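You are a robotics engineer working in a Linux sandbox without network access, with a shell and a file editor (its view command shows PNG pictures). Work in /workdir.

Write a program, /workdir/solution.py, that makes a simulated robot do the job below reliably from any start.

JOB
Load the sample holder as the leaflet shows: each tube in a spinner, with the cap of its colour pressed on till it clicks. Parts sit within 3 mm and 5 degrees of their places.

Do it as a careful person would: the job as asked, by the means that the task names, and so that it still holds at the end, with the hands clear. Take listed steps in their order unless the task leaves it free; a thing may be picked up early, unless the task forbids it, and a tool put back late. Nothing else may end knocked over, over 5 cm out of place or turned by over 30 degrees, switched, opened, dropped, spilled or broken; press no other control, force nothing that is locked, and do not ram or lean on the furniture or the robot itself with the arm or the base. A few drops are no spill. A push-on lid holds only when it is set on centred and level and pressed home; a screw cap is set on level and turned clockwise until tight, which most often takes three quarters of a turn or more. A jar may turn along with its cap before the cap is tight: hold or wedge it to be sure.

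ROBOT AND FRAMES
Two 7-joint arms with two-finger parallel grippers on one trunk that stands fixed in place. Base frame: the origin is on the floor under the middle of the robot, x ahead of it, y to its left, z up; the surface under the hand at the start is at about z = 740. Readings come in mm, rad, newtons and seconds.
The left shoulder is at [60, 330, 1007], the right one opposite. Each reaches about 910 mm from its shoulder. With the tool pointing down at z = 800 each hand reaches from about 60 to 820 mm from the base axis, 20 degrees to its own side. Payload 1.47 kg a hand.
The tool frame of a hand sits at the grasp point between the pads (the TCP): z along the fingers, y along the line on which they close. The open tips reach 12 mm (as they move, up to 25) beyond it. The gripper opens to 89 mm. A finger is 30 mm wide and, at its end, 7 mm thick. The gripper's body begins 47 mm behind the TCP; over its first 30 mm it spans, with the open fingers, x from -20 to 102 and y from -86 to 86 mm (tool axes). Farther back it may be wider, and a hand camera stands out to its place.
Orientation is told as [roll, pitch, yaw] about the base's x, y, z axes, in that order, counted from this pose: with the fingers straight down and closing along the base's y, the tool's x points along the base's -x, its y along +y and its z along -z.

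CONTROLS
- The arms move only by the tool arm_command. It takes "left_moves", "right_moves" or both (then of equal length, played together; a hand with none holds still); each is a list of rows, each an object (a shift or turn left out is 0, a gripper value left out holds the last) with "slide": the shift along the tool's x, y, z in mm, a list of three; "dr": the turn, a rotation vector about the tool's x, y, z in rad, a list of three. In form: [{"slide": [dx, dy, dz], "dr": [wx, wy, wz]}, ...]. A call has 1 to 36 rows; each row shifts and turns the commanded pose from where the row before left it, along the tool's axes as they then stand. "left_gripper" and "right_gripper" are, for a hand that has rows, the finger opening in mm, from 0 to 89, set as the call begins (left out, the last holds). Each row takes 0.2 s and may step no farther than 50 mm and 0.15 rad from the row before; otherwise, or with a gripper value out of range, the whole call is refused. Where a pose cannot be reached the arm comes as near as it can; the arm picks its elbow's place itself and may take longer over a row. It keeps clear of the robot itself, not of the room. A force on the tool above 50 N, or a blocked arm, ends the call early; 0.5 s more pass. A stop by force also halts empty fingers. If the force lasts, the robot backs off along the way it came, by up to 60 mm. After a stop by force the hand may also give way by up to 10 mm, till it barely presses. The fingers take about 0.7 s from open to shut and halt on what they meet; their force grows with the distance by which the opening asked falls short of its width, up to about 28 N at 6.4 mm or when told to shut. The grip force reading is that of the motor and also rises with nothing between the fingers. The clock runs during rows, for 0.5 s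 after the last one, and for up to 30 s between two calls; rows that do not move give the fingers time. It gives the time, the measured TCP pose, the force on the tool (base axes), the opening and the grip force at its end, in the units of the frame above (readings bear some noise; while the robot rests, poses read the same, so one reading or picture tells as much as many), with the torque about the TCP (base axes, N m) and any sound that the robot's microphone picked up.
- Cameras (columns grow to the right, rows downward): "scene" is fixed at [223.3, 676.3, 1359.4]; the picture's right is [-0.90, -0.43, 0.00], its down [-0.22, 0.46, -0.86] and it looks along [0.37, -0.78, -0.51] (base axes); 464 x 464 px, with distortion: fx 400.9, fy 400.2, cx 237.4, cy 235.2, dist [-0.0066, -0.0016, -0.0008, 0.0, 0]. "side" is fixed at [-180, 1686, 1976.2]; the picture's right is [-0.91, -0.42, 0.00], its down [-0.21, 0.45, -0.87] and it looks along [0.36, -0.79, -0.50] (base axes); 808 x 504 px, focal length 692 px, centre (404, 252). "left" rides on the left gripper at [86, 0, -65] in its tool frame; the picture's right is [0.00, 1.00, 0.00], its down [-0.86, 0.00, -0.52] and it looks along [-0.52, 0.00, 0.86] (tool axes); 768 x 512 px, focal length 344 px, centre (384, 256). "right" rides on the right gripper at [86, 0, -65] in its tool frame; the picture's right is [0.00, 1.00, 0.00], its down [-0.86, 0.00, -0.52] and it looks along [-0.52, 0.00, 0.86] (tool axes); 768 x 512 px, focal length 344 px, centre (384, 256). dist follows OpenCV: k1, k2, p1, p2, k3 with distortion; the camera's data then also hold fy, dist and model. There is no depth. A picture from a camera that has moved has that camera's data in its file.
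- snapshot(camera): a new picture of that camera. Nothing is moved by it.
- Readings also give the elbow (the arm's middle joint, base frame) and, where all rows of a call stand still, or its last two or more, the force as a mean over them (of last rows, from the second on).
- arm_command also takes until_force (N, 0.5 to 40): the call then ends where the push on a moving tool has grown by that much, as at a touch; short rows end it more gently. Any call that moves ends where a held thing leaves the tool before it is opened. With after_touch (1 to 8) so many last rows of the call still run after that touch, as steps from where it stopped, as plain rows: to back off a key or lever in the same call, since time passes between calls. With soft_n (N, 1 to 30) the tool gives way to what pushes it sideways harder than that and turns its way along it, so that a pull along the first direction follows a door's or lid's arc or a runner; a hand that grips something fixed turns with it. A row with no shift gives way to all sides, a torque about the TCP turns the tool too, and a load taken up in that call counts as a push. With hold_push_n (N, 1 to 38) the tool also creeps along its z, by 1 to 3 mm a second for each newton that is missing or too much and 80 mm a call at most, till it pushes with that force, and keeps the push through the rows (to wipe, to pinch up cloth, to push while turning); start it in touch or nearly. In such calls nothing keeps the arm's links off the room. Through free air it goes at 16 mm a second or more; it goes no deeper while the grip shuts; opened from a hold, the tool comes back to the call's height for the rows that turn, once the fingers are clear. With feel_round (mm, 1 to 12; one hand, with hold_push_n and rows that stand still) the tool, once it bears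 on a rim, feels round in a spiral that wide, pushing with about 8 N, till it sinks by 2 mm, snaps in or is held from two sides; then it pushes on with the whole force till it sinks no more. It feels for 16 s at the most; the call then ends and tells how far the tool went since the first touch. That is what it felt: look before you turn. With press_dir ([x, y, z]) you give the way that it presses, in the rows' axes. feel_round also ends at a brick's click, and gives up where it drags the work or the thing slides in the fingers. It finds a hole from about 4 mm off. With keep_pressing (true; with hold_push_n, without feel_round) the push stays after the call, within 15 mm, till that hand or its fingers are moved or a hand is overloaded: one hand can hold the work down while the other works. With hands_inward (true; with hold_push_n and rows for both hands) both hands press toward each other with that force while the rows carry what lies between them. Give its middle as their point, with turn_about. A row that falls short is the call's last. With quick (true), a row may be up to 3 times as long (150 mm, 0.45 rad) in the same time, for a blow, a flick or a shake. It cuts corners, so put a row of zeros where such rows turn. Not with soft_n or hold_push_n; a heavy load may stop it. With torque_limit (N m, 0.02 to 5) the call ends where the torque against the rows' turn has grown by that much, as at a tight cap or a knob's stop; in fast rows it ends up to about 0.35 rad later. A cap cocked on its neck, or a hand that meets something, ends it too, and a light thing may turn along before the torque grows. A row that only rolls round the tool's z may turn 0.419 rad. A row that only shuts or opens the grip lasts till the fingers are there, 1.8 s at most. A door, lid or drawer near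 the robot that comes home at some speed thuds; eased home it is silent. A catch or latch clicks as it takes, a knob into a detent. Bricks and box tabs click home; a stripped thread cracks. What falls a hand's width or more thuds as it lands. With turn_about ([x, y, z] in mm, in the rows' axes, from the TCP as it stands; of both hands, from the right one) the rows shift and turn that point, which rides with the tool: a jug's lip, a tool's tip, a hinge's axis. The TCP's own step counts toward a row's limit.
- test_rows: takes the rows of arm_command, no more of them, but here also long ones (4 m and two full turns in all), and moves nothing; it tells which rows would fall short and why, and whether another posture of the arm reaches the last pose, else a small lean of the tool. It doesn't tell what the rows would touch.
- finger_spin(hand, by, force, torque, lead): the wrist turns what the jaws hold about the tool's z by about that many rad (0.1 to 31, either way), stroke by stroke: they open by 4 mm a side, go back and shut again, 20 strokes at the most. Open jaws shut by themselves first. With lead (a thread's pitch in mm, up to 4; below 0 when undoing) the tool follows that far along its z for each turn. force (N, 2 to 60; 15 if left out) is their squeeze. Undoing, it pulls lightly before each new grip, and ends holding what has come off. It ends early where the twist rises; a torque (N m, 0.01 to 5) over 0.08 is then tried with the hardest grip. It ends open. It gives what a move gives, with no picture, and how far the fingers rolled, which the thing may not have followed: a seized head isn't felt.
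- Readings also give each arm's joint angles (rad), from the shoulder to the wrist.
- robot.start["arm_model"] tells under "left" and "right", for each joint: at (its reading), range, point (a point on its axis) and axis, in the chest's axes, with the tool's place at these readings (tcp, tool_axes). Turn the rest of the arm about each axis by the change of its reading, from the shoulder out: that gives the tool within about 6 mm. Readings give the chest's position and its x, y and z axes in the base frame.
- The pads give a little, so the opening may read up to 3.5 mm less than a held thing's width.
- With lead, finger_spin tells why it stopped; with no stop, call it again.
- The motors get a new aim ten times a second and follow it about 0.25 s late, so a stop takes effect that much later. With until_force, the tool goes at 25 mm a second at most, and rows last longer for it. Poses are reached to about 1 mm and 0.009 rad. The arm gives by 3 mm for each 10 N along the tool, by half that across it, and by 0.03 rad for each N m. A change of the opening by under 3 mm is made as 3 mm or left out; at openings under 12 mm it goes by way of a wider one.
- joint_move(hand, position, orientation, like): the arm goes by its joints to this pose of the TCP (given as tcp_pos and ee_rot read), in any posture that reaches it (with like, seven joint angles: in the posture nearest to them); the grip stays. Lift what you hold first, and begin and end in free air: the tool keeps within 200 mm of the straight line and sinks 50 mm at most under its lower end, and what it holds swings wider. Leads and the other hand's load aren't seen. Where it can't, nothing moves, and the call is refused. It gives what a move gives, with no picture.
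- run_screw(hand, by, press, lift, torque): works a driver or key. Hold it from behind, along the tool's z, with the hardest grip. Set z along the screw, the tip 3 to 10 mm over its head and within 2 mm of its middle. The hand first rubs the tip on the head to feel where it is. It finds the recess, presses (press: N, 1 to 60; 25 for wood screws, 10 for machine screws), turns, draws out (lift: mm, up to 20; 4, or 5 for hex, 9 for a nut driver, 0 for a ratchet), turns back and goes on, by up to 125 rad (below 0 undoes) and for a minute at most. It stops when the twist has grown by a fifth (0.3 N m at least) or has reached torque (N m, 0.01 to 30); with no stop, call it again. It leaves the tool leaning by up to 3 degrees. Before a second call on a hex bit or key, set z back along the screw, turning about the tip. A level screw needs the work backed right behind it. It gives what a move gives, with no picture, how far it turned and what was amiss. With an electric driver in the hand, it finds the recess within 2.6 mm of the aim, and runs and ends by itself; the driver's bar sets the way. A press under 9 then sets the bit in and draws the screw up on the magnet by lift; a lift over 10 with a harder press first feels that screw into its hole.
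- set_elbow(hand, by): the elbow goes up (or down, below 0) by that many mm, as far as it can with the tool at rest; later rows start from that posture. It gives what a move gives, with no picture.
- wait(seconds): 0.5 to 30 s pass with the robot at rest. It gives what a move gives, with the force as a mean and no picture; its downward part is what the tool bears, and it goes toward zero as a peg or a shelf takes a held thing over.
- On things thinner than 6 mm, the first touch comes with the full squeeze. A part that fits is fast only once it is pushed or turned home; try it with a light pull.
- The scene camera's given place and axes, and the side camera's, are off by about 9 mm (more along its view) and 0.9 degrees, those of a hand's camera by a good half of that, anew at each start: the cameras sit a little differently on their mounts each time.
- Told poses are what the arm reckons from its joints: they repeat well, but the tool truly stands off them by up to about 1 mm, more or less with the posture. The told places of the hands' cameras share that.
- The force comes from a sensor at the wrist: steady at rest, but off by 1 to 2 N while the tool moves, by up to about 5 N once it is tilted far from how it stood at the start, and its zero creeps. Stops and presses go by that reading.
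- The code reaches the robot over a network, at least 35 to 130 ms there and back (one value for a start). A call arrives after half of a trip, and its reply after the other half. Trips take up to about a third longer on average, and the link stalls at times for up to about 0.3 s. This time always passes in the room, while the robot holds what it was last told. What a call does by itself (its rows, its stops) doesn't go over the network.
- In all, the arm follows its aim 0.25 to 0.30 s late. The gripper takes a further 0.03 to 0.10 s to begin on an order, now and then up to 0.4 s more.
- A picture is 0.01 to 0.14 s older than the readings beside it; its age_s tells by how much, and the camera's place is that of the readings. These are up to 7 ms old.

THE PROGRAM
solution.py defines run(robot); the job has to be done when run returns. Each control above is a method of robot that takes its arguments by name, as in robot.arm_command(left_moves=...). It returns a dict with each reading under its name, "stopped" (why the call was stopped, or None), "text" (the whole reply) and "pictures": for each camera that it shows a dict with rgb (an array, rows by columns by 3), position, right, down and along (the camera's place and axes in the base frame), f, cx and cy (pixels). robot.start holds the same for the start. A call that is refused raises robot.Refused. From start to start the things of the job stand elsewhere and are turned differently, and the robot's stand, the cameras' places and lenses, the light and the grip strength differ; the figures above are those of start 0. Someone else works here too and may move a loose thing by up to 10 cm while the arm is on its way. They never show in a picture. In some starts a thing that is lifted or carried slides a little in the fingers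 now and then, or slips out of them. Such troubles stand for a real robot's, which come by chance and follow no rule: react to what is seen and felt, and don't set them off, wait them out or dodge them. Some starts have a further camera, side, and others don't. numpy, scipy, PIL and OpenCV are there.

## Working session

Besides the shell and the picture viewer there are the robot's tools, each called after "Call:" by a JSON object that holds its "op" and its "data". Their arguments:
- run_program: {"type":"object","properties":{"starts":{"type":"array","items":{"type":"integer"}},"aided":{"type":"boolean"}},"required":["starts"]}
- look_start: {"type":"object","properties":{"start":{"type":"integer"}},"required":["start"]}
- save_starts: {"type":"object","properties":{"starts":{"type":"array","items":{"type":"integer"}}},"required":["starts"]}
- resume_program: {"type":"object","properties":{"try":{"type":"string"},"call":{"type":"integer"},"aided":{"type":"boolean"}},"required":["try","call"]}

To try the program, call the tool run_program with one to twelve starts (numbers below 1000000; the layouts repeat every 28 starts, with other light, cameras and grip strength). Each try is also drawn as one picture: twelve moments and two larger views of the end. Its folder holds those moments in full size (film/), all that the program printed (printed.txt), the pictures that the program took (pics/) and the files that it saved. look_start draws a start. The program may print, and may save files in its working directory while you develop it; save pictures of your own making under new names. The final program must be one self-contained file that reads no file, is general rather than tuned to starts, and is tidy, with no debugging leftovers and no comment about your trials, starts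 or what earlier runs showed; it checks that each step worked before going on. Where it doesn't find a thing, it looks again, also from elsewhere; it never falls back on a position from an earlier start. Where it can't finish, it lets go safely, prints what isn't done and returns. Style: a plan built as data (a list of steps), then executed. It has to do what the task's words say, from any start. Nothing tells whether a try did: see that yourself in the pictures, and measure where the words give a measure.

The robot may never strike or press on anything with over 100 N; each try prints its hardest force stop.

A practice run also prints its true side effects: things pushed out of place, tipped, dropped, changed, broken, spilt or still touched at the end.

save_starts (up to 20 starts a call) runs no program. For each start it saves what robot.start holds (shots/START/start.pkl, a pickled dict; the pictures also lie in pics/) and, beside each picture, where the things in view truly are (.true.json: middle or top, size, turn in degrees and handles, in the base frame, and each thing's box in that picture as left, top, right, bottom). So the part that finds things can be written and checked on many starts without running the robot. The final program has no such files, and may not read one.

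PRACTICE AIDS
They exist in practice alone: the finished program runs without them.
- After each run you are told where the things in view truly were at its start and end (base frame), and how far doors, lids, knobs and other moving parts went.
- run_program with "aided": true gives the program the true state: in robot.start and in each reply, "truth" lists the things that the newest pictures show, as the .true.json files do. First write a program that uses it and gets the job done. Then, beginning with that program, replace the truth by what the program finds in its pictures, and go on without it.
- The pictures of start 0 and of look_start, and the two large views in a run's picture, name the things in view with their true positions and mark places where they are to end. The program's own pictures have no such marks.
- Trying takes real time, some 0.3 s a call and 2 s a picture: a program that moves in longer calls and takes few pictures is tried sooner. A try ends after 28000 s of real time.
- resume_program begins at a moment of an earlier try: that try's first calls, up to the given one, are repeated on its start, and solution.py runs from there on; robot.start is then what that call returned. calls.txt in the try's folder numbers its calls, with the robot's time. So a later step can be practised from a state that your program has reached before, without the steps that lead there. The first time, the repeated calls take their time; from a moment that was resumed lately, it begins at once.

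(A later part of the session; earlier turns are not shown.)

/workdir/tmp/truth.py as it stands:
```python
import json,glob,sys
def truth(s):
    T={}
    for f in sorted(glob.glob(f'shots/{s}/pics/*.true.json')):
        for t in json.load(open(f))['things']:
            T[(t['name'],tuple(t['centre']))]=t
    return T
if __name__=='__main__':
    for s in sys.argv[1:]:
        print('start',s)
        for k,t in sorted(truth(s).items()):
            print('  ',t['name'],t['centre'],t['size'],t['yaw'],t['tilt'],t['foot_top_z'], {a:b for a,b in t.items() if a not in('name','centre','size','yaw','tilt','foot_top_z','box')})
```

```bash
cd /workdir; python3 tmp/truth.py 14 15 16 17 18 19 20 21 22 23 24 25 26 27 | grep -v "thumb\|red sample\|green sample\|gasket\|parts b" | sed 's/\.0//g; s/{}//'
python3 - <<'E'
import pickle,cv2,numpy as np
ims=[]
for s in range(12,28):
    d=pickle.load(open(f'/workdir/shots/{s}/start.pkl','rb'))
    ims.append(d['pictures']['scene']['rgb'])
    print(s,list(d['pictures']),d['pictures']['scene']['rgb'].shape,d['pictures']['scene']['position'],d['pictures']['right']['f'],d['pictures']['right']['rgb'].shape,d['left_tcp_pos'],d['right_tcp_pos'], d['chest position'])
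ims=[cv2.resize(i,(464,464)) for i in ims]
g=np.vstack([np.hstack(ims[i*4:i*4+4]) for i in range(4)])
cv2.imwrite('/workdir/tmp/scenes.png',g[:,:,::-1])
E
```

```text
start 14
   blue cap [460, -285, 747] [15, 15, 15] 131 0 [740, 755] 
   blue sample tube [697, 148, 841] [10, 10, 178] -78 0 [752, 930] 
   green cap [588, -208, 747] [15, 15, 15] 12 0 [740, 755] 
   red cap [457, -131, 747] [15, 15, 15] 32 0 [740, 755] 
   spinner [454, -173, 753] [25, 25, 55] -77 90 [738, 767] 
   spinner [549, -50, 752] [25, 25, 55] 88 90 [737, 767] 
   spinner [558, -152, 752] [25, 25, 55] 98 90 [734, 770] 
   spinner [724, -169, 767] [25, 25, 55] -25 0 [740, 795] 
   yellow cap [534, -93, 747] [15, 15, 15] 172 0 [740, 755] 
   yellow sample tube [545, 116, 841] [10, 10, 178] -78 0 [752, 930] 
start 15
   blue cap [688, -110, 747] [15, 15, 15] 103 0 [740, 755] 
   blue sample tube [730, 326, 841] [10, 10, 178] -53 0 [752, 930] 
   green cap [506, -263, 747] [15, 15, 15] 110 0 [740, 755] 
   red cap [566, -284, 747] [15, 15, 15] -11 0 [740, 755] 
   spinner [554, 99, 767] [25, 25, 55] 56 0 [740, 795] 
   spinner [569, 31, 767] [25, 25, 55] -127 0 [740, 795] 
   spinner [608, -256, 767] [25, 25, 55] 40 0 [740, 795] 
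   spinner [777, -89, 767] [25, 25, 55] -109 0 [740, 795] 
   spinner board [665, -180, 757] [120, 210, 34] -90 0 [740, 774] 
   tube holder [669, 278, 766] [80, 210, 52] -53 0 [740, 792] 
   yellow cap [647, 73, 747] [15, 15, 15] -137 0 [740, 755] 
   yellow sample tube [607, 231, 841] [10, 10, 178] -53 0 [752, 930] 
start 16
   blue cap [521, -93, 747] [15, 15, 15] -153 0 [740, 755] 
   blue sample tube [778, 310, 841] [10, 10, 178] -63 0 [752, 930] 
   green cap [543, -263, 747] [15, 15, 15] 0 0 [740, 755] 
   red cap [597, -287, 747] [15, 15, 15] 60 0 [740, 755] 
   spinner [496, 101, 767] [25, 25, 55] 134 0 [740, 795] 
   spinner [560, -48, 767] [25, 25, 55] -36 0 [740, 795] 
   spinner [712, -77, 767] [25, 25, 55] -64 0 [740, 795] 
   spinner [721, 41, 767] [25, 25, 55] -70 0 [740, 795] 
   spinner board [603, -193, 757] [120, 210, 34] -89 0 [740, 774] 
   tube holder [708, 275, 766] [80, 210, 52] -63 0 [740, 792] 
   yellow cap [747, -249, 747] [15, 15, 15] -168 0 [740, 755] 
   yellow sample tube [638, 240, 841] [10, 10, 178] -63 0 [752, 930] 
start 17
   blue cap [521, -129, 747] [15, 15, 15] -167 0 [740, 755] 
   blue sample tube [767, 166, 841] [10, 10, 178] -93 0 [752, 930] 
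   green cap [750, -94, 747] [15, 15, 15] 76 0 [740, 755] 
   red cap [756, -190, 747] [15, 15, 15] 89 0 [740, 755] 
   spinner [510, 36, 767] [25, 25, 55] -62 0 [740, 795] 
   spinner [670, -322, 779] [25, 25, 55] -157 0 [752, 807] 
   spinner [695, -168, 767] [25, 25, 55] 90 0 [740, 795] 
   spinner [707, -111, 767] [25, 25, 55] 70 0 [740, 795] 
   tube holder [689, 170, 766] [80, 210, 52] -93 0 [740, 792] 
   yellow cap [480, -239, 747] [15, 15, 15] -20 0 [740, 755] 
   yellow sample tube [612, 175, 841] [10, 10, 178] -93 0 [752, 930] 
start 18
   blue cap [537, -275, 747] [15, 15, 15] -174 0 [740, 755] 
   blue sample tube [725, 236, 841] [10, 10, 178] -86 0 [752, 930] 
   green cap [565, -21, 747] [15, 15, 15] 11 0 [740, 755] 
   red cap [634, -74, 747] [15, 15, 15] 154 0 [740, 755] 
   spinner [619, -149, 767] [25, 25, 55] 174 0 [740, 795] 
   spinner [650, -316, 767] [25, 25, 55] -112 0 [740, 795] 
   spinner [719, -187, 779] [25, 25, 55] 105 0 [752, 807] 
   spinner [748, -29, 767] [25, 25, 55] -80 0 [740, 795] 
   spinner board [672, -237, 757] [120, 210, 34] -88 0 [740, 774] 
   tube holder [647, 231, 766] [80, 210, 52] -86 0 [740, 792] 
   yellow cap [495, -230, 747] [15, 15, 15] -71 0 [740, 755] 
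   yellow sample tube [569, 226, 841] [10, 10, 178] -86 0 [752, 930] 
start 19
   blue cap [508, -296, 747] [15, 15, 15] 93 0 [740, 755] 
   blue sample tube [729, 206, 841] [10, 10, 178] -117 0 [752, 930] 
   green cap [482, -134, 747] [15, 15, 15] 25 0 [740, 755] 
   red cap [491, -40, 747] [15, 15, 15] -169 0 [740, 755] 
   spinner [451, -90, 767] [25, 25, 55] 99 0 [740, 795] 
   spinner [590, 108, 767] [25, 25, 55] -141 0 [740, 795] 
   spinner [735, -20, 767] [25, 25, 55] 75 0 [740, 795] 
   spinner [759, -138, 767] [25, 25, 55] 7 0 [740, 795] 
   spinner board [620, -204, 757] [120, 210, 34] -89 0 [740, 774] 
   tube holder [660, 242, 766] [80, 210, 52] -117 0 [740, 792] 
   yellow cap [558, -277, 747] [15, 15, 15] -33 0 [740, 755] 
   yellow sample tube [590, 278, 841] [10, 10, 178] -117 0 [752, 930] 
start 20
   blue cap [591, -288, 759] [15, 15, 15] -79 0 [752, 767] 
   blue sample tube [800, 134, 841] [10, 10, 178] -101 0 [752, 930] 
   green cap [658, -303, 759] [15, 15, 15] 176 0 [752, 767] 
   red cap [542, -151, 747] [15, 15, 15] 29 0 [740, 755] 
   spinner [541, -385, 767] [25, 25, 55] 179 0 [740, 795] 
   spinner [610, -94, 767] [25, 25, 55] -148 0 [740, 795] 
   spinner [677, -378, 767] [25, 25, 55] -64 0 [740, 795] 
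   spinner [719, -198, 767] [25, 25, 55] -26 0 [740, 795] 
   spinner board [693, -304, 757] [120, 210, 34] -96 0 [740, 774] 
   yellow cap [761, -179, 747] [15, 15, 15] -23 0 [740, 755] 
   yellow sample tube [647, 164, 841] [10, 10, 178] -101 0 [752, 930] 
start 21
   blue cap [717, -406, 747] [15, 15, 15] -156 0 [740, 755] 
   blue sample tube [668, 152, 841] [10, 10, 178] -76 0 [752, 930] 
   green cap [500, -185, 747] [15, 15, 15] 147 0 [740, 755] 
   red cap [622, -216, 747] [15, 15, 15] 29 180 [740, 755] 
   spinner [445, -365, 767] [25, 25, 55] -58 0 [740, 795] 
   spinner [533, -107, 767] [25, 25, 55] 52 0 [740, 795] 
   spinner [538, -180, 767] [25, 25, 55] 83 0 [740, 795] 
   spinner [562, 0, 767] [25, 25, 55] -94 0 [740, 795] 
   spinner board [567, -292, 757] [120, 210, 34] -90 0 [740, 774] 
   tube holder [592, 133, 766] [80, 210, 52] -76 0 [740, 792] 
   yellow cap [695, -136, 747] [15, 15, 15] 155 0 [740, 755] 
   yellow sample tube [516, 115, 841] [10, 10, 178] -76 0 [752, 930] 
start 22
   blue cap [558, -244, 759] [15, 15, 15] 120 0 [752, 767] 
   blue sample tube [745, 214, 841] [10, 10, 178] -87 0 [752, 930] 
   green cap [630, -124, 747] [15, 15, 15] -62 0 [740, 755] 
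   red cap [611, 56, 747] [15, 15, 15] -155 0 [740, 755] 
   spinner [571, -9, 767] [25, 25, 55] -139 0 [740, 795] 
   spinner [666, -173, 779] [25, 25, 55] -174 0 [752, 807] 
   spinner [706, -357, 767] [25, 25, 55] -6 0 [740, 795] 
   spinner [796, 84, 767] [25, 25, 55] -175 0 [740, 795] 
   spinner board [601, -235, 757] [120, 210, 34] -81 0 [740, 774] 
   tube holder [667, 209, 766] [80, 210, 52] -87 0 [740, 792] 
   yellow cap [740, -314, 747] [15, 15, 15] -71 0 [740, 755] 
   yellow sample tube [589, 205, 841] [10, 10, 178] -87 0 [752, 930] 
start 23
   blue cap [447, -260, 747] [15, 15, 15] -3 0 [740, 755] 
   blue sample tube [685, 193, 841] [10, 10, 178] -77 0 [752, 930] 
   green cap [598, -354, 747] [15, 15, 15] -102 0 [740, 755] 
   red cap [451, -304, 747] [15, 15, 15] 3 0 [740, 755] 
   spinner [466, -224, 767] [25, 25, 55] -20 0 [740, 795] 
   spinner [729, -204, 767] [25, 25, 55] 60 0 [740, 795] 
   spinner [744, 60, 767] [25, 25, 55] -41 0 [740, 795] 
   spinner [756, -75, 767] [25, 25, 55] 162 0 [740, 795] 
   spinner board [615, -280, 757] [120, 210, 34] -90 0 [740, 774] 
   yellow cap [743, -329, 747] [15, 15, 15] 135 0 [740, 755] 
   yellow sample tube [532, 159, 841] [10, 10, 178] -77 0 [752, 930] 
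start 24
   blue cap [484, -184, 747] [15, 15, 15] 140 0 [740, 755] 
   blue sample tube [765, 190, 841] [10, 10, 178] -82 0 [752, 930] 
   green cap [477, -47, 747] [15, 15, 15] 129 0 [740, 755] 
   red cap [613, -322, 759] [15, 15, 15] -99 0 [752, 767] 
   spinner [522, -163, 767] [25, 25, 55] -82 0 [740, 795] 
   spinner [582, 14, 767] [25, 25, 55] 50 0 [740, 795] 
   spinner [602, -199, 767] [25, 25, 55] -18 0 [740, 795] 
   spinner [758, -36, 767] [25, 25, 55] 172 0 [740, 795] 
   spinner board [630, -320, 757] [120, 210, 34] -80 0 [740, 774] 
   tube holder [688, 180, 766] [80, 210, 52] -82 0 [740, 792] 
   yellow cap [693, -20, 747] [15, 15, 15] 42 0 [740, 755] 
   yellow sample tube [610, 169, 841] [10, 10, 178] -82 0 [752, 930] 
start 25
   blue cap [745, 9, 747] [15, 15, 15] 69 0 [740, 755] 
   blue sample tube [771, 317, 841] [10, 10, 178] -59 0 [752, 930] 
   green cap [525, -162, 759] [15, 15, 15] 160 0 [752, 767] 
   red cap [662, -240, 747] [15, 15, 15] -94 88 [740, 755] 
   spinner [425, -210, 767] [25, 25, 55] -22 0 [740, 795] 
   spinner [483, 8, 767] [25, 25, 55] 48 0 [740, 795] 
   spinner [531, -245, 767] [25, 25, 55] -27 0 [740, 795] 
   spinner [671, -302, 767] [25, 25, 55] -19 0 [740, 795] 
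   yellow cap [719, -86, 747] [15, 15, 15] 149 0 [740, 755] 
   yellow sample tube [637, 237, 841] [10, 10, 178] -59 0 [752, 930] 
start 26
   blue cap [498, 16, 747] [15, 15, 15] -81 0 [740, 755] 
   blue sample tube [668, 232, 841] [10, 10, 178] -109 0 [752, 930] 
   green cap [479, -167, 747] [15, 15, 15] 39 0 [740, 755] 
   leaflet [837, 55, 873] [420, 193, 265] -90 0 [740, 1005] 
   red cap [490, 59, 747] [15, 15, 15] -58 0 [740, 755] 
   spinner [486, 123, 767] [25, 25, 55] -162 0 [740, 795] 
   spinner [533, -26, 767] [25, 25, 55] 177 0 [740, 795] 
   spinner [588, -303, 767] [25, 25, 55] 92 0 [740, 795] 
   spinner [599, -211, 779] [25, 25, 55] -175 0 [752, 807] 
   spinner board [615, -199, 757] [120, 210, 34] -90 0 [740, 774] 
   tube holder [594, 257, 766] [80, 210, 52] -109 0 [740, 792] 
   yellow cap [658, -197, 759] [15, 15, 15] -152 0 [752, 767] 
   yellow sample tube [520, 282, 841] [10, 10, 178] -109 0 [752, 930] 
start 27
   blue cap [557, -270, 747] [15, 15, 15] -15 89 [737, 758] 
   blue sample tube [746, 275, 841] [10, 10, 178] -83 0 [752, 930] 
   green cap [582, -91, 747] [15, 15, 15] -114 0 [740, 755] 
   red cap [698, -13, 747] [15, 15, 15] 91 0 [740, 755] 
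   spinner [606, 70, 779] [25, 25, 55] 135 0 [752, 807] 
   spinner [713, -20, 767] [25, 25, 55] 132 0 [740, 795] 
   spinner [726, 100, 767] [25, 25, 55] -128 0 [740, 795] 
   spinner [746, -94, 753] [25, 25, 55] 153 90 [736, 769] 
   spinner board [622, -179, 757] [120, 210, 34] -90 0 [740, 774] 
   tube holder [668, 265, 766] [80, 210, 52] -83 0 [740, 792] 
   yellow cap [641, -288, 747] [15, 15, 15] 33 0 [740, 755] 
   yellow sample tube [591, 255, 841] [10, 10, 178] -83 0 [752, 930] 
12 ['scene', 'right', 'left', 'side'] (464, 464, 3) [ 319.   504.8 1585.5] 344.4 (512, 768, 3) [353.4, 169.0, 1109.1] [411.1, -212.9, 1071.7] [-0.2, 0.0, 1007.1]
13 ['scene', 'right', 'left', 'side'] (464, 464, 3) [ 244.9 -154.1 1687.6] 344.4 (512, 768, 3) [428.5, 174.9, 1028.4] [427.7, -177.9, 1035.9] [0.1, -0.2, 1007.0]
14 ['scene', 'right', 'left', 'side'] (464, 464, 3) [ -36.1  741.8 1428. ] 344.4 (512, 768, 3) [377.5, 574.0, 1091.5] [383.7, -258.7, 1111.5] [-0.1, 0.1, 1006.9]
15 ['scene', 'right', 'left', 'side'] (464, 464, 3) [ 454.3  549.4 1561.7] 344.4 (512, 768, 3) [429.0, 300.1, 1047.3] [445.5, -125.8, 1052.4] [-0.1, -0.0, 1006.9]
16 ['scene', 'right', 'left', 'side'] (464, 464, 3) [ 689.4  782.5 1873.3] 344.4 (512, 768, 3) [473.8, 244.7, 1016.3] [429.6, -172.2, 1055.0] [0.2, -0.1, 1007.1]
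17 ['scene', 'right', 'left', 'side'] (464, 464, 3) [-121.9 1165.8 1704. ] 344.4 (512, 768, 3) [434.9, 158.5, 1066.7] [351.6, -172.8, 1113.6] [-0.0, -0.1, 1007.1]
18 ['scene', 'right', 'left', 'side'] (464, 464, 3) [ 271.3  597.6 1412.3] 344.4 (512, 768, 3) [383.0, 81.4, 1080.8] [397.4, -237.3, 1062.0] [-0.1, 0.0, 1007.0]
19 ['scene', 'right', 'left', 'side'] (464, 464, 3) [ 230.6  548.  1475.4] 344.4 (512, 768, 3) [450.9, 104.1, 1042.8] [425.7, -182.0, 1067.1] [0.1, 0.2, 1006.9]
20 ['scene', 'right', 'left', 'side'] (464, 464, 3) [ 319.8  645.6 1691.3] 344.4 (512, 768, 3) [393.0, 551.8, 1116.2] [413.8, -207.3, 1068.6] [-0.0, 0.1, 1007.0]
21 ['scene', 'right', 'left', 'side'] (464, 464, 3) [ 499.2  520.  1452.2] 344.4 (512, 768, 3) [362.7, 147.0, 1101.9] [403.4, -227.0, 1088.6] [-0.1, -0.1, 1007.2]
22 ['scene', 'right', 'left', 'side'] (464, 464, 3) [ 446.4  425.1 1544.9] 344.4 (512, 768, 3) [419.0, 196.4, 1014.2] [409.5, -215.4, 1042.4] [0.0, -0.1, 1007.1]
23 ['scene', 'right', 'left', 'side'] (464, 464, 3) [ 574.4 1148.8 1745.5] 344.4 (512, 768, 3) [377.6, 573.5, 1088.8] [412.2, -211.5, 1076.8] [0.0, 0.0, 1007.2]
24 ['scene', 'right', 'left', 'side'] (464, 464, 3) [ 468.6  435.1 1573.7] 344.4 (512, 768, 3) [434.1, 160.6, 1070.9] [423.1, -186.4, 1067.1] [0.1, -0.0, 1007.1]
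25 ['scene', 'right', 'left', 'side'] (464, 464, 3) [ 739.5  859.4 1594.7] 344.4 (512, 768, 3) [457.0, 659.7, 1032.3] [413.5, -207.4, 1094.9] [-0.1, -0.0, 1007.1]
26 ['scene', 'right', 'left', 'side'] (464, 464, 3) [ 676.5  652.  1353.7] 344.4 (512, 768, 3) [435.7, 156.7, 1008.2] [415.4, -204.5, 1030.3] [0.2, 0.0, 1007.0]
27 ['scene', 'right', 'left', 'side'] (464, 464, 3) [ 371.7  473.3 1570. ] 344.4 (512, 768, 3) [412.8, 210.6, 1089.1] [362.7, -147.5, 1100.1] [0.0, -0.0, 1007.0]
```

View /workdir/tmp/scenes.png

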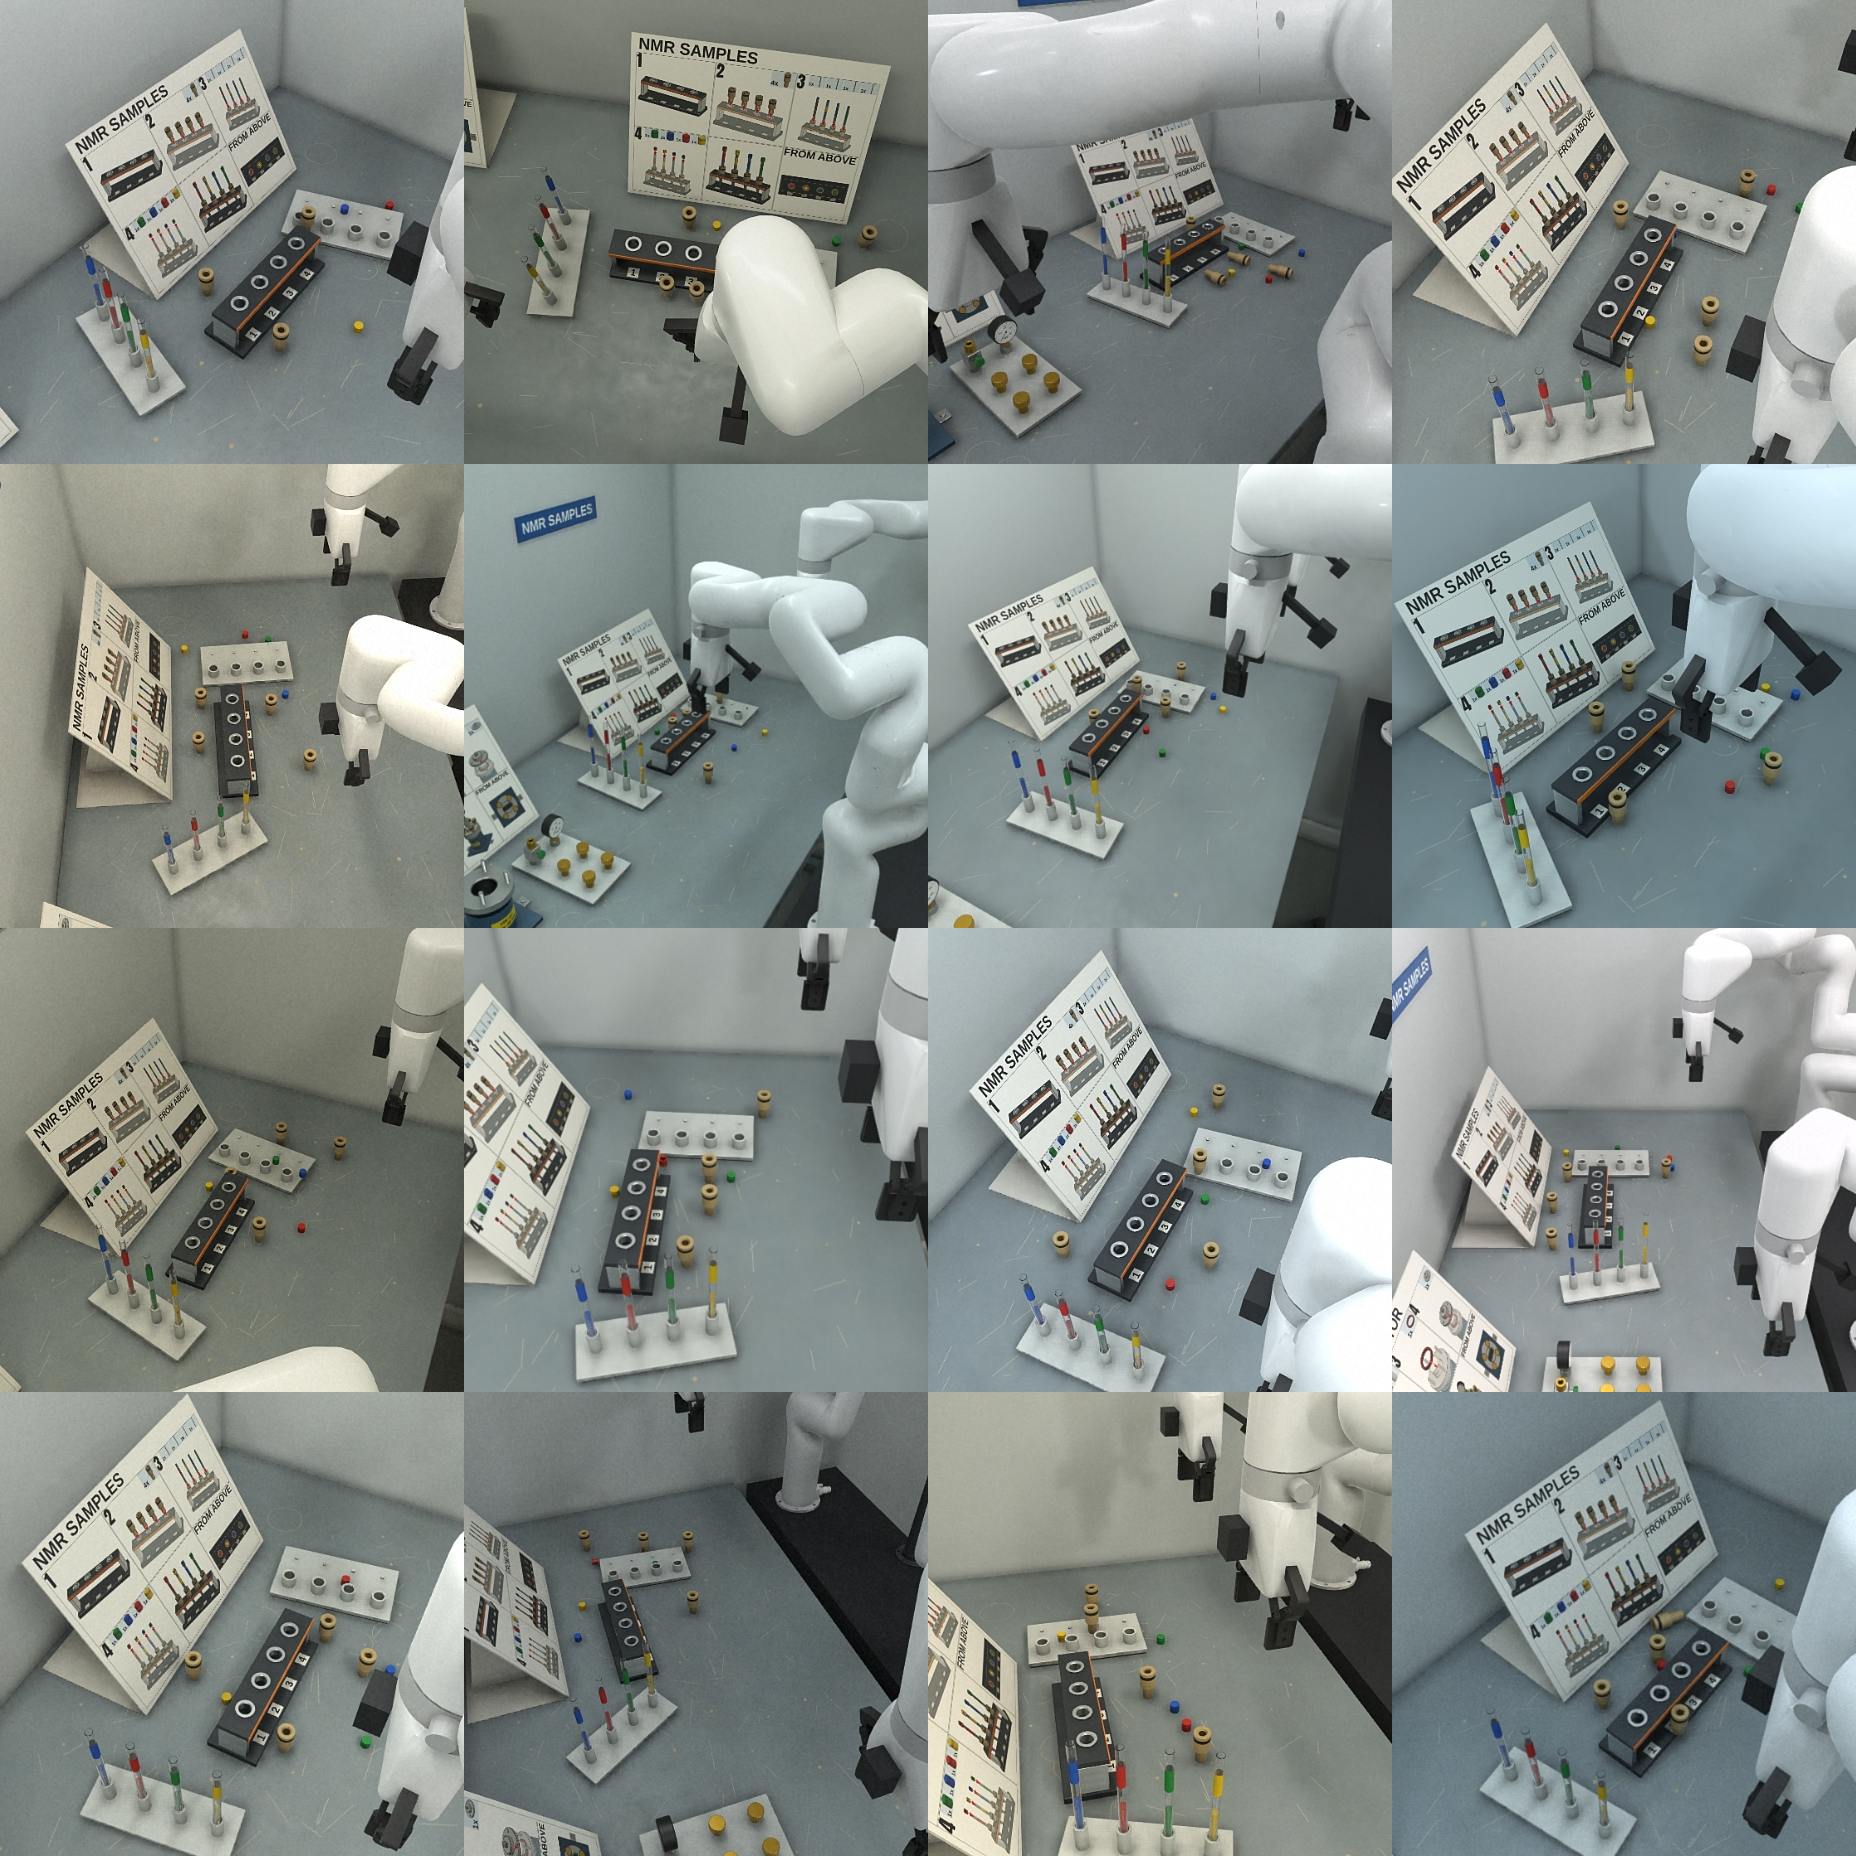

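```bash
cd /workdir; mkdir -p dev; cat > dev/base.py <<'E'
import numpy as np, time, pickle
from scipy.spatial.transform import Rotation as Rot
R0=np.diag([-1.,1.,-1.])
np.set_printoptions(precision=2,suppress=True,linewidth=200)
def ori(yaw=0,pitch=0,roll=0):
    "yaw about base z after pitch/roll, degrees"
    return Rot.from_euler('xyz',[roll,pitch,yaw],degrees=True).as_matrix()@R0
class Bot:
    def __init__(s,robot):
        s.r=robot; s.last=robot.start; s.n=0
    def pose(s,h):
        return np.array(s.last[h+'_tcp_pos'],float), Rot.from_euler('xyz',s.last[h+'_ee_rot']).as_matrix()@R0
    def rows(s,p,R,p1,R1,step=45,astep=0.14):
        rv=Rot.from_matrix(R.T@R1).as_rotvec()
        n=max(1,int(np.ceil(max(np.linalg.norm(p1-p)/step,np.linalg.norm(rv)/astep))))
        out=[];Rk=R
        for k in range(n):
            out.append({'slide':[float(v) for v in Rk.T@((p1-p)/n)],'dr':[float(v) for v in rv/n]})
            Rk=Rk@Rot.from_rotvec(rv/n).as_matrix()
        return out
    def cmd(s,h,rows,grip=None,**kw):
        for i in range(0,len(rows),36):
            a={h+'_moves':rows[i:i+36]}
            if grip is not None:a[h+'_gripper']=grip
            s.last=s.r.arm_command(**a,**kw)
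        return s.last
    def go(s,h,p1,R1=None,grip=None,step=45,**kw):
        p,R=s.pose(h); p1=np.array(p1,float)
        if R1 is None:R1=R
        r=s.cmd(h,s.rows(p,R,p1,R1,step),grip,**kw)
        p,R=s.pose(h)
        print(h,'go',p1,'err',p-p1,np.degrees(Rot.from_matrix(R@R1.T).as_rotvec()),'F',r[h+'_ft_force'],'gap',r[h+'_finger_gap'],r[h+'_grip_force'],'stop',r['stopped'],'t',r['time_s'],'pics',list(r.get('pictures',{})))
        return r
    def grip(s,h,g,n=4):
        r=s.cmd(h,[{}]*n,g)
        print(h,'grip',g,r[h+'_finger_gap'],r[h+'_grip_force'],r[h+'_ft_force'])
        return r
    def snap(s,c,name=None):
        r=s.r.snapshot(camera=c)
        pic=r['pictures'][c]
        if name:
            pickle.dump({'pic':pic,'read':{k:v for k,v in s.last.items() if k!='pictures'},'truth':r.get('truth')},open(name+'.pkl','wb'))
        return pic
E
cat > dev/e1.py <<'E'
def run(robot):
    b=Bot(robot)
    print(robot.start.get('truth'))
    print([m for m in dir(robot) if not m.startswith('_')])
    r=b.go('right',[500,-250,1050],ori())
    print(r['text']); print(r.keys())
    b.go('left',[420,330,1080],ori())
    r=b.go('right',[620,0,1020],ori(0,-20))
    r=robot.snapshot(camera='right'); print(r['text'],r.keys())
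    b.go('right',[690,60,960],ori(0,-25))
    b.snap('right','a1')
    b.go('right',[600,10,900],ori(0,0))
    b.snap('right','a2')
    b.go('right',[600,-190,880],ori(0,0))
    b.snap('right','a3')
    b.go('right',[500,-100,830],ori(0,-20))
    b.snap('right','a4')
    b.go('right',[500,0,830],ori(0,-40))
    b.snap('right','a5')
    b.go('right',[450,-200,1000],ori(0,0))
    b.go('left',[560,270,1000],ori(0,-20))
    b.snap('left','a6')
E
cat dev/base.py dev/e1.py > solution.py
```

```text
(no output)
```

Call:
{"op": "run_program", "data": {"starts": [0], "aided": true}}

```text
start 0: the program ran to its end; ended at 17 s after 17 calls; force stops 0; side effects: none; picture: runs/004_start0/film.png
truly, at the start (base frame, mm): spinner middle [741.0, -19.0, 767.0], turned -36.0 degrees; spinner middle [579.0, 125.0, 767.0], turned 139.0 degrees; spinner middle [512.0, -102.0, 767.0], turned 97.0 degrees; spinner middle [576.0, -90.0, 767.0], turned -39.0 degrees; red sample tube middle [733.0, 240.0, 841.0], turned -102.0 degrees; yellow sample tube middle [632.0, 261.0, 841.0], turned -102.0 degrees; blue sample tube middle [784.0, 229.0, 841.0], turned -102.0 degrees; green sample tube middle [683.0, 250.0, 841.0], turned -102.0 degrees; red cap middle [607.0, -288.0, 747.0], turned 38.0 degrees; yellow cap middle [457.0, -243.0, 747.0], turned 101.0 degrees; blue cap middle [740.0, -121.0, 747.0], turned -135.0 degrees; green cap middle [740.0, -175.0, 747.0], turned -164.0 degrees; spinner board middle [611.0, -194.0, 757.0], turned -89.0 degrees; tube holder middle [708.0, 245.0, 766.0], turned -102.0 degrees
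truly, at the end (base frame, mm): spinner middle [741.0, -19.0, 767.0], turned -36.0 degrees; spinner middle [579.0, 125.0, 767.0], turned 139.0 degrees; spinner middle [512.0, -102.0, 767.0], turned 97.0 degrees; spinner middle [576.0, -90.0, 767.0], turned -39.0 degrees; red sample tube middle [733.0, 240.0, 841.0], turned -102.0 degrees; yellow sample tube middle [632.0, 261.0, 841.0], turned -102.0 degrees; blue sample tube middle [784.0, 229.0, 841.0], turned -102.0 degrees; green sample tube middle [683.0, 250.0, 841.0], turned -102.0 degrees; red cap middle [607.0, -288.0, 747.0], turned 38.0 degrees; yellow cap middle [457.0, -243.0, 747.0], turned 101.0 degrees; blue cap middle [740.0, -121.0, 747.0], turned -135.0 degrees; green cap middle [740.0, -175.0, 747.0], turned -164.0 degrees; tube holder middle [708.0, 245.0, 766.0], turned -102.0 degrees; spinner board middle [611.0, -194.0, 757.0], turned -89.0 degrees; thumb nut middle [540.0, 510.0, 767.0], turned -90.0 degrees; thumb nut middle [605.0, 510.0, 767.0], turned -90.0 degrees
.4 pics []
time_s: 1.4
left_tcp_pos: [420.9, 193.6, 1081.7]
left_ee_rot: [0.0, -0.002, 0.0]
left_ft_force: [-0.1, 0.0, 0.1]
left_ft_torque: [0.0, -0.01, 0.01]
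left_finger_gap: 88.8
left_grip_force: 0.0
left_joint angles: [0.782, -0.339, -0.346, 2.032, -0.113, 1.429, -2.672]
left_elbow: [37.0, 377.8, 1299.8]
right_tcp_pos: [499.1, -250.3, 1049.9]
right_ee_rot: [0.002, 0.0, 0.0]
right_ft_force: [0.1, 0.0, -0.1]
right_ft_torque: [0.01, 0.02, 0.01]
right_finger_gap: 88.8
right_grip_force: 0.1
right_joint angles: [0.531, -0.119, -0.33, 1.927, -0.038, 1.326, -2.93]
right_elbow: [80.9, -337.0, 1303.9]
right joints allow a turn about the tool's z of: [5.934, -0.175]
chest position: [0.1, 0.1, 1007.0]
chest axes: [[1.0, 0.0, 0.0], [0.0, 1.0, 0.0], [0.0, 0.0, 1.0]]
dict_keys(['stopped', 'text', 'time_s', 'left_tcp_pos', 'left_ee_rot', 'left_ft_force', 'left_ft_torque', 'left_finger_gap', 'left_grip_force', 'left_joint angles', 'left_elbow', 'right_tcp_pos', 'right_ee_rot', 'right_ft_force', 'right_ft_torque', 'right_finger_gap', 'right_grip_force', 'right_joint angles', 'right_elbow', "right joints allow a turn about the tool's z of", 'chest position', 'chest axes', 'truth', 'pictures'])
left go [ 420.  330. 1080.] err [-0.2 -0.2  0. ] [-0.23 -0.11 -0.  ] F [0.0, 0.1, 0.0] gap 88.8 0.0 stop None t 2.8 pics []
right go [ 620.    0. 1020.] err [ 0.9  0.5 -0.4] [-0.22  0.23 -0.25] F [0.2, 0.0, 0.4] gap 88.8 0.1 stop None t 4.8 pics []
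taken dict_keys(['stopped', 'text', 'taken', 'truth', 'pictures'])
right go [690.  60. 960.] err [-0.8 -0.6 -1.3] [-0.    0.19  0.11] F [0.2, 0.1, -0.6] gap 88.8 0.1 stop None t 6.2 pics []
right go [600.  10. 900.] err [0.5 0.7 1. ] [ 0.12 -0.57  0.12] F [-0.3, -0.4, 0.3] gap 88.8 0.0 stop None t 7.7 pics []
right go [ 600. -190.  880.] err [-0.4  1.2 -0.6] [0.29 0.11 0.11] F [-0.1, 0.3, 0.1] gap 88.8 0.1 stop None t 9.6 pics []
right go [ 500. -100.  830.] err [ 0.6 -0.7  0.1] [-0.38  0.06 -0.14] F [-0.1, 0.0, 0.2] gap 88.8 0.1 stop None t 11.0 pics []
right go [500.   0. 830.] err [0.  0.4 0.3] [-0.09  0.12  0.16] F [0.2, -0.2, -0.1] gap 88.8 0.2 stop None t 12.4 pics []
right go [ 450. -200. 1000.] err [-1.8  6.1 -5. ] [-0.23 -0.    0.69] F [0.1, -0.1, 0.3] gap 88.8 0.0 stop None t 14.3 pics []
left go [ 560.  270. 1000.] err [-1.  -1.2  0.5] [0.32 0.4  0.12] F [0.9, -0.1, 0.1] gap 88.8 0.0 stop stopped in row 4 (right hand): the arm was blocked (forearm on something outside); the commanded pose is now the measured one t 17.1 pics []
```

```bash
cd /workdir/runs/004_start0; ls . pics film; cat calls.txt | cut -c1-300; head -c 1500 printed.txt
```

```text
.:
a1.pkl
a2.pkl
a3.pkl
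a4.pkl
a5.pkl
a6.pkl
calls.txt
film
film.png
pics
printed.txt
solution.py

film:
00_0s.png
01_0s.png
02_6s.png
03_6s.png
04_6s.png
05_6s.png
06_12s.png
07_12s.png
08_12s.png
09_12s.png
10_17s.png
11_17s.png

pics:
000_left.json
000_left.png
000_right.json
000_right.png
000_scene.json
000_scene.png
000_side.json
000_side.png
004_right.json
004_right.png
007_right.json
007_right.png
009_right.json
009_right.png
011_right.json
011_right.png
013_right.json
013_right.png
016_right.json
016_right.png
019_left.json
019_left.png
1 1.4 s arm_command
2 2.8 s arm_command
3 4.8 s arm_command
4 4.8 s snapshot
5 6.2 s arm_command
6 6.2 s snapshot
7 7.7 s arm_command
8 8.0 s snapshot
9 9.6 s arm_command
10 9.6 s snapshot
11 11.0 s arm_command
12 11.1 s snapshot
13 12.4 s arm_command
14 12.5 s snapshot
15 14.3 s arm_command
16 17.1 s arm_command
17 17.1 s snapshot
[{'name': 'spinner', 'centre': [741.0, -19.0, 767.0], 'size': [25.0, 25.0, 55.0], 'yaw': -36.0, 'tilt': 0, 'foot_top_z': [740.0, 795.0]}, {'name': 'spinner', 'centre': [579.0, 125.0, 767.0], 'size': [25.0, 25.0, 55.0], 'yaw': 139.0, 'tilt': 0, 'foot_top_z': [740.0, 795.0]}, {'name': 'spinner', 'centre': [512.0, -102.0, 767.0], 'size': [25.0, 25.0, 55.0], 'yaw': 97.0, 'tilt': 0, 'foot_top_z': [740.0, 795.0]}, {'name': 'spinner', 'centre': [576.0, -90.0, 767.0], 'size': [25.0, 25.0, 55.0], 'yaw': -39.0, 'tilt': 0, 'foot_top_z': [740.0, 795.0]}, {'name': 'red sample tube', 'centre': [733.0, 240.0, 841.0], 'size': [10.0, 10.0, 178.0], 'yaw': -102.0, 'tilt': 0, 'foot_top_z': [752.0, 930.0]}, {'name': 'yellow sample tube', 'centre': [632.0, 261.0, 841.0], 'size': [10.0, 10.0, 178.0], 'yaw': -102.0, 'tilt': 0, 'foot_top_z': [752.0, 930.0]}, {'name': 'blue sample tube', 'centre': [784.0, 229.0, 841.0], 'size': [10.0, 10.0, 178.0], 'yaw':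 -102.0, 'tilt': 0, 'foot_top_z': [752.0, 930.0]}, {'name': 'green sample tube', 'centre': [683.0, 250.0, 841.0], 'size': [10.0, 10.0, 178.0], 'yaw': -102.0, 'tilt': 0, 'foot_top_z': [752.0, 930.0]}, {'name': 'red cap', 'centre': [607.0, -288.0, 747.0], 'size': [15.0, 15.0, 15.0], 'yaw': 38.0, 'tilt': 0, 'foot_top_z': [740.0, 755.0]}, {'name': 'yellow cap', 'centre': [457.0, -243.0, 747.0], 'size': [15.0, 15.0, 15.0], 'yaw': 101.0, 'tilt': 0, 'foot_top_z': [740.0, 755.0]}, {'name': 'blue cap', 'centre': [740.0, -121.0, 747.0], 'size': [15.0, 15.0, 15.
```

View /workdir/runs/004_start0/film.png

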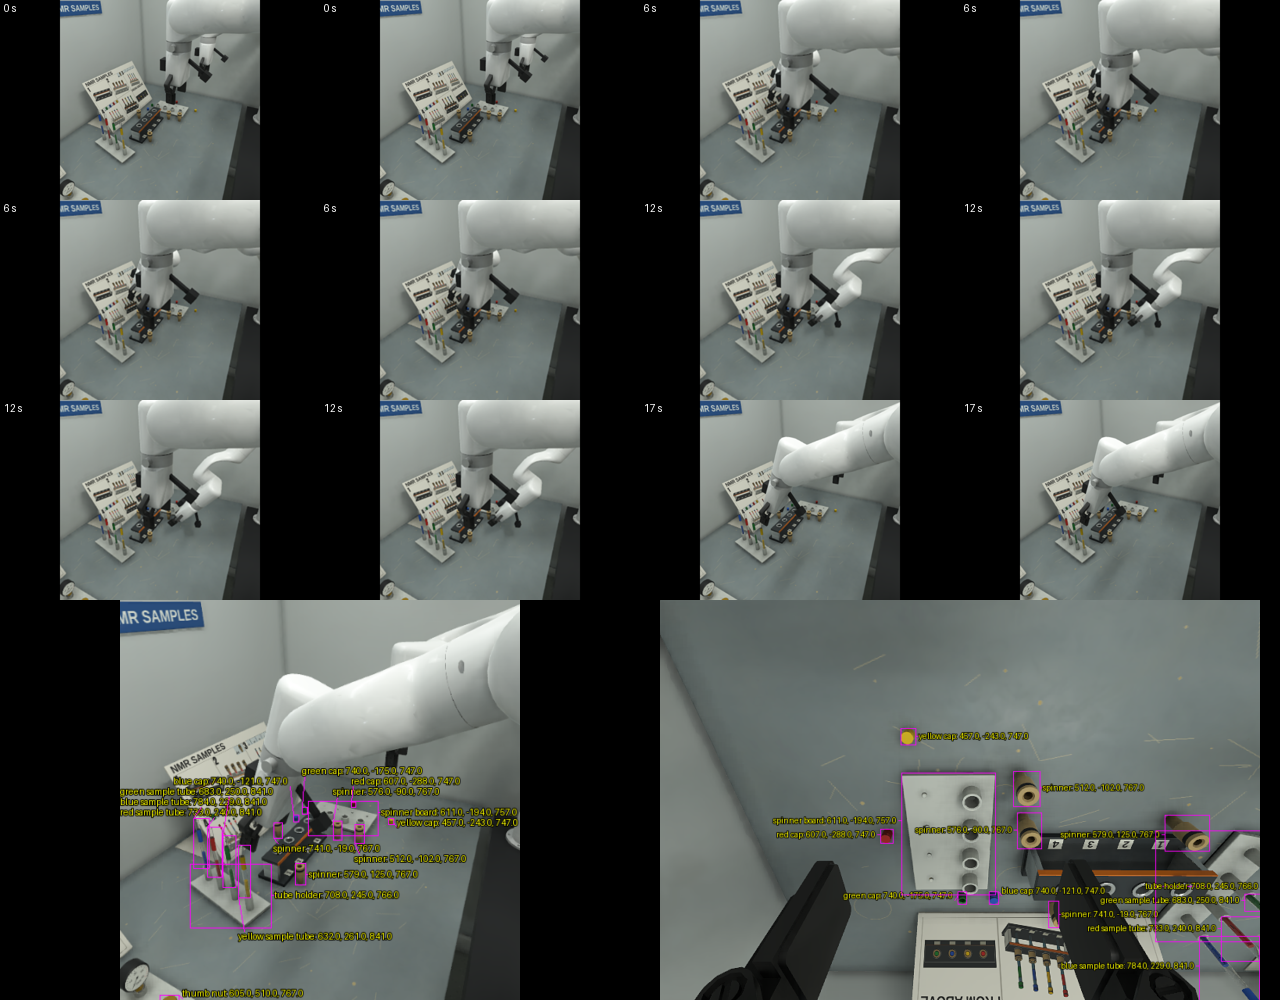

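```bash
cd /workdir; python3 - <<'E'
import cv2,numpy as np,pickle
ims=[cv2.imread(f'runs/004_start0/pics/{n}.png') for n in ['007_right','009_right','011_right','013_right','016_right','019_left']]
ims=[i[::-1,::-1] for i in ims]
cv2.imwrite('tmp/a.png',np.vstack([np.hstack(ims[i*2:i*2+2]) for i in range(3)]))
for i in range(1,7):
    d=pickle.load(open(f'runs/004_start0/a{i}.pkl','rb'))
    print(d['read']['right_elbow'],d['read']['right_joint angles'],d['read']['right_tcp_pos'])
E
```

```text
[239.9, -180.9, 1192.2] [0.73, 0.726, -0.182, 1.171, -0.157, 0.899, -2.452] [689.2, 59.4, 958.7]
[240.1, -211.1, 1212.1] [0.597, 0.634, -0.047, 1.349, 0.026, 1.152, -2.595] [600.5, 10.7, 901.0]
[210.1, -279.9, 1258.8] [0.36, 0.382, -0.12, 1.805, 0.061, 0.96, -2.93] [599.6, -188.8, 879.4]
[144.1, -273.8, 1287.0] [0.679, 0.171, -0.185, 2.381, -0.454, 0.321, -2.229] [500.6, -100.7, 830.1]
[138.0, -210.1, 1268.0] [1.168, 0.339, -0.497, 2.22, -1.302, 0.298, -1.196] [500.0, 0.4, 830.3]
[68.0, -367.0, 1302.0] [0.96, -0.239, -0.55, 2.168, -0.138, 1.185, -2.672] [447.6, -184.8, 996.0]
```

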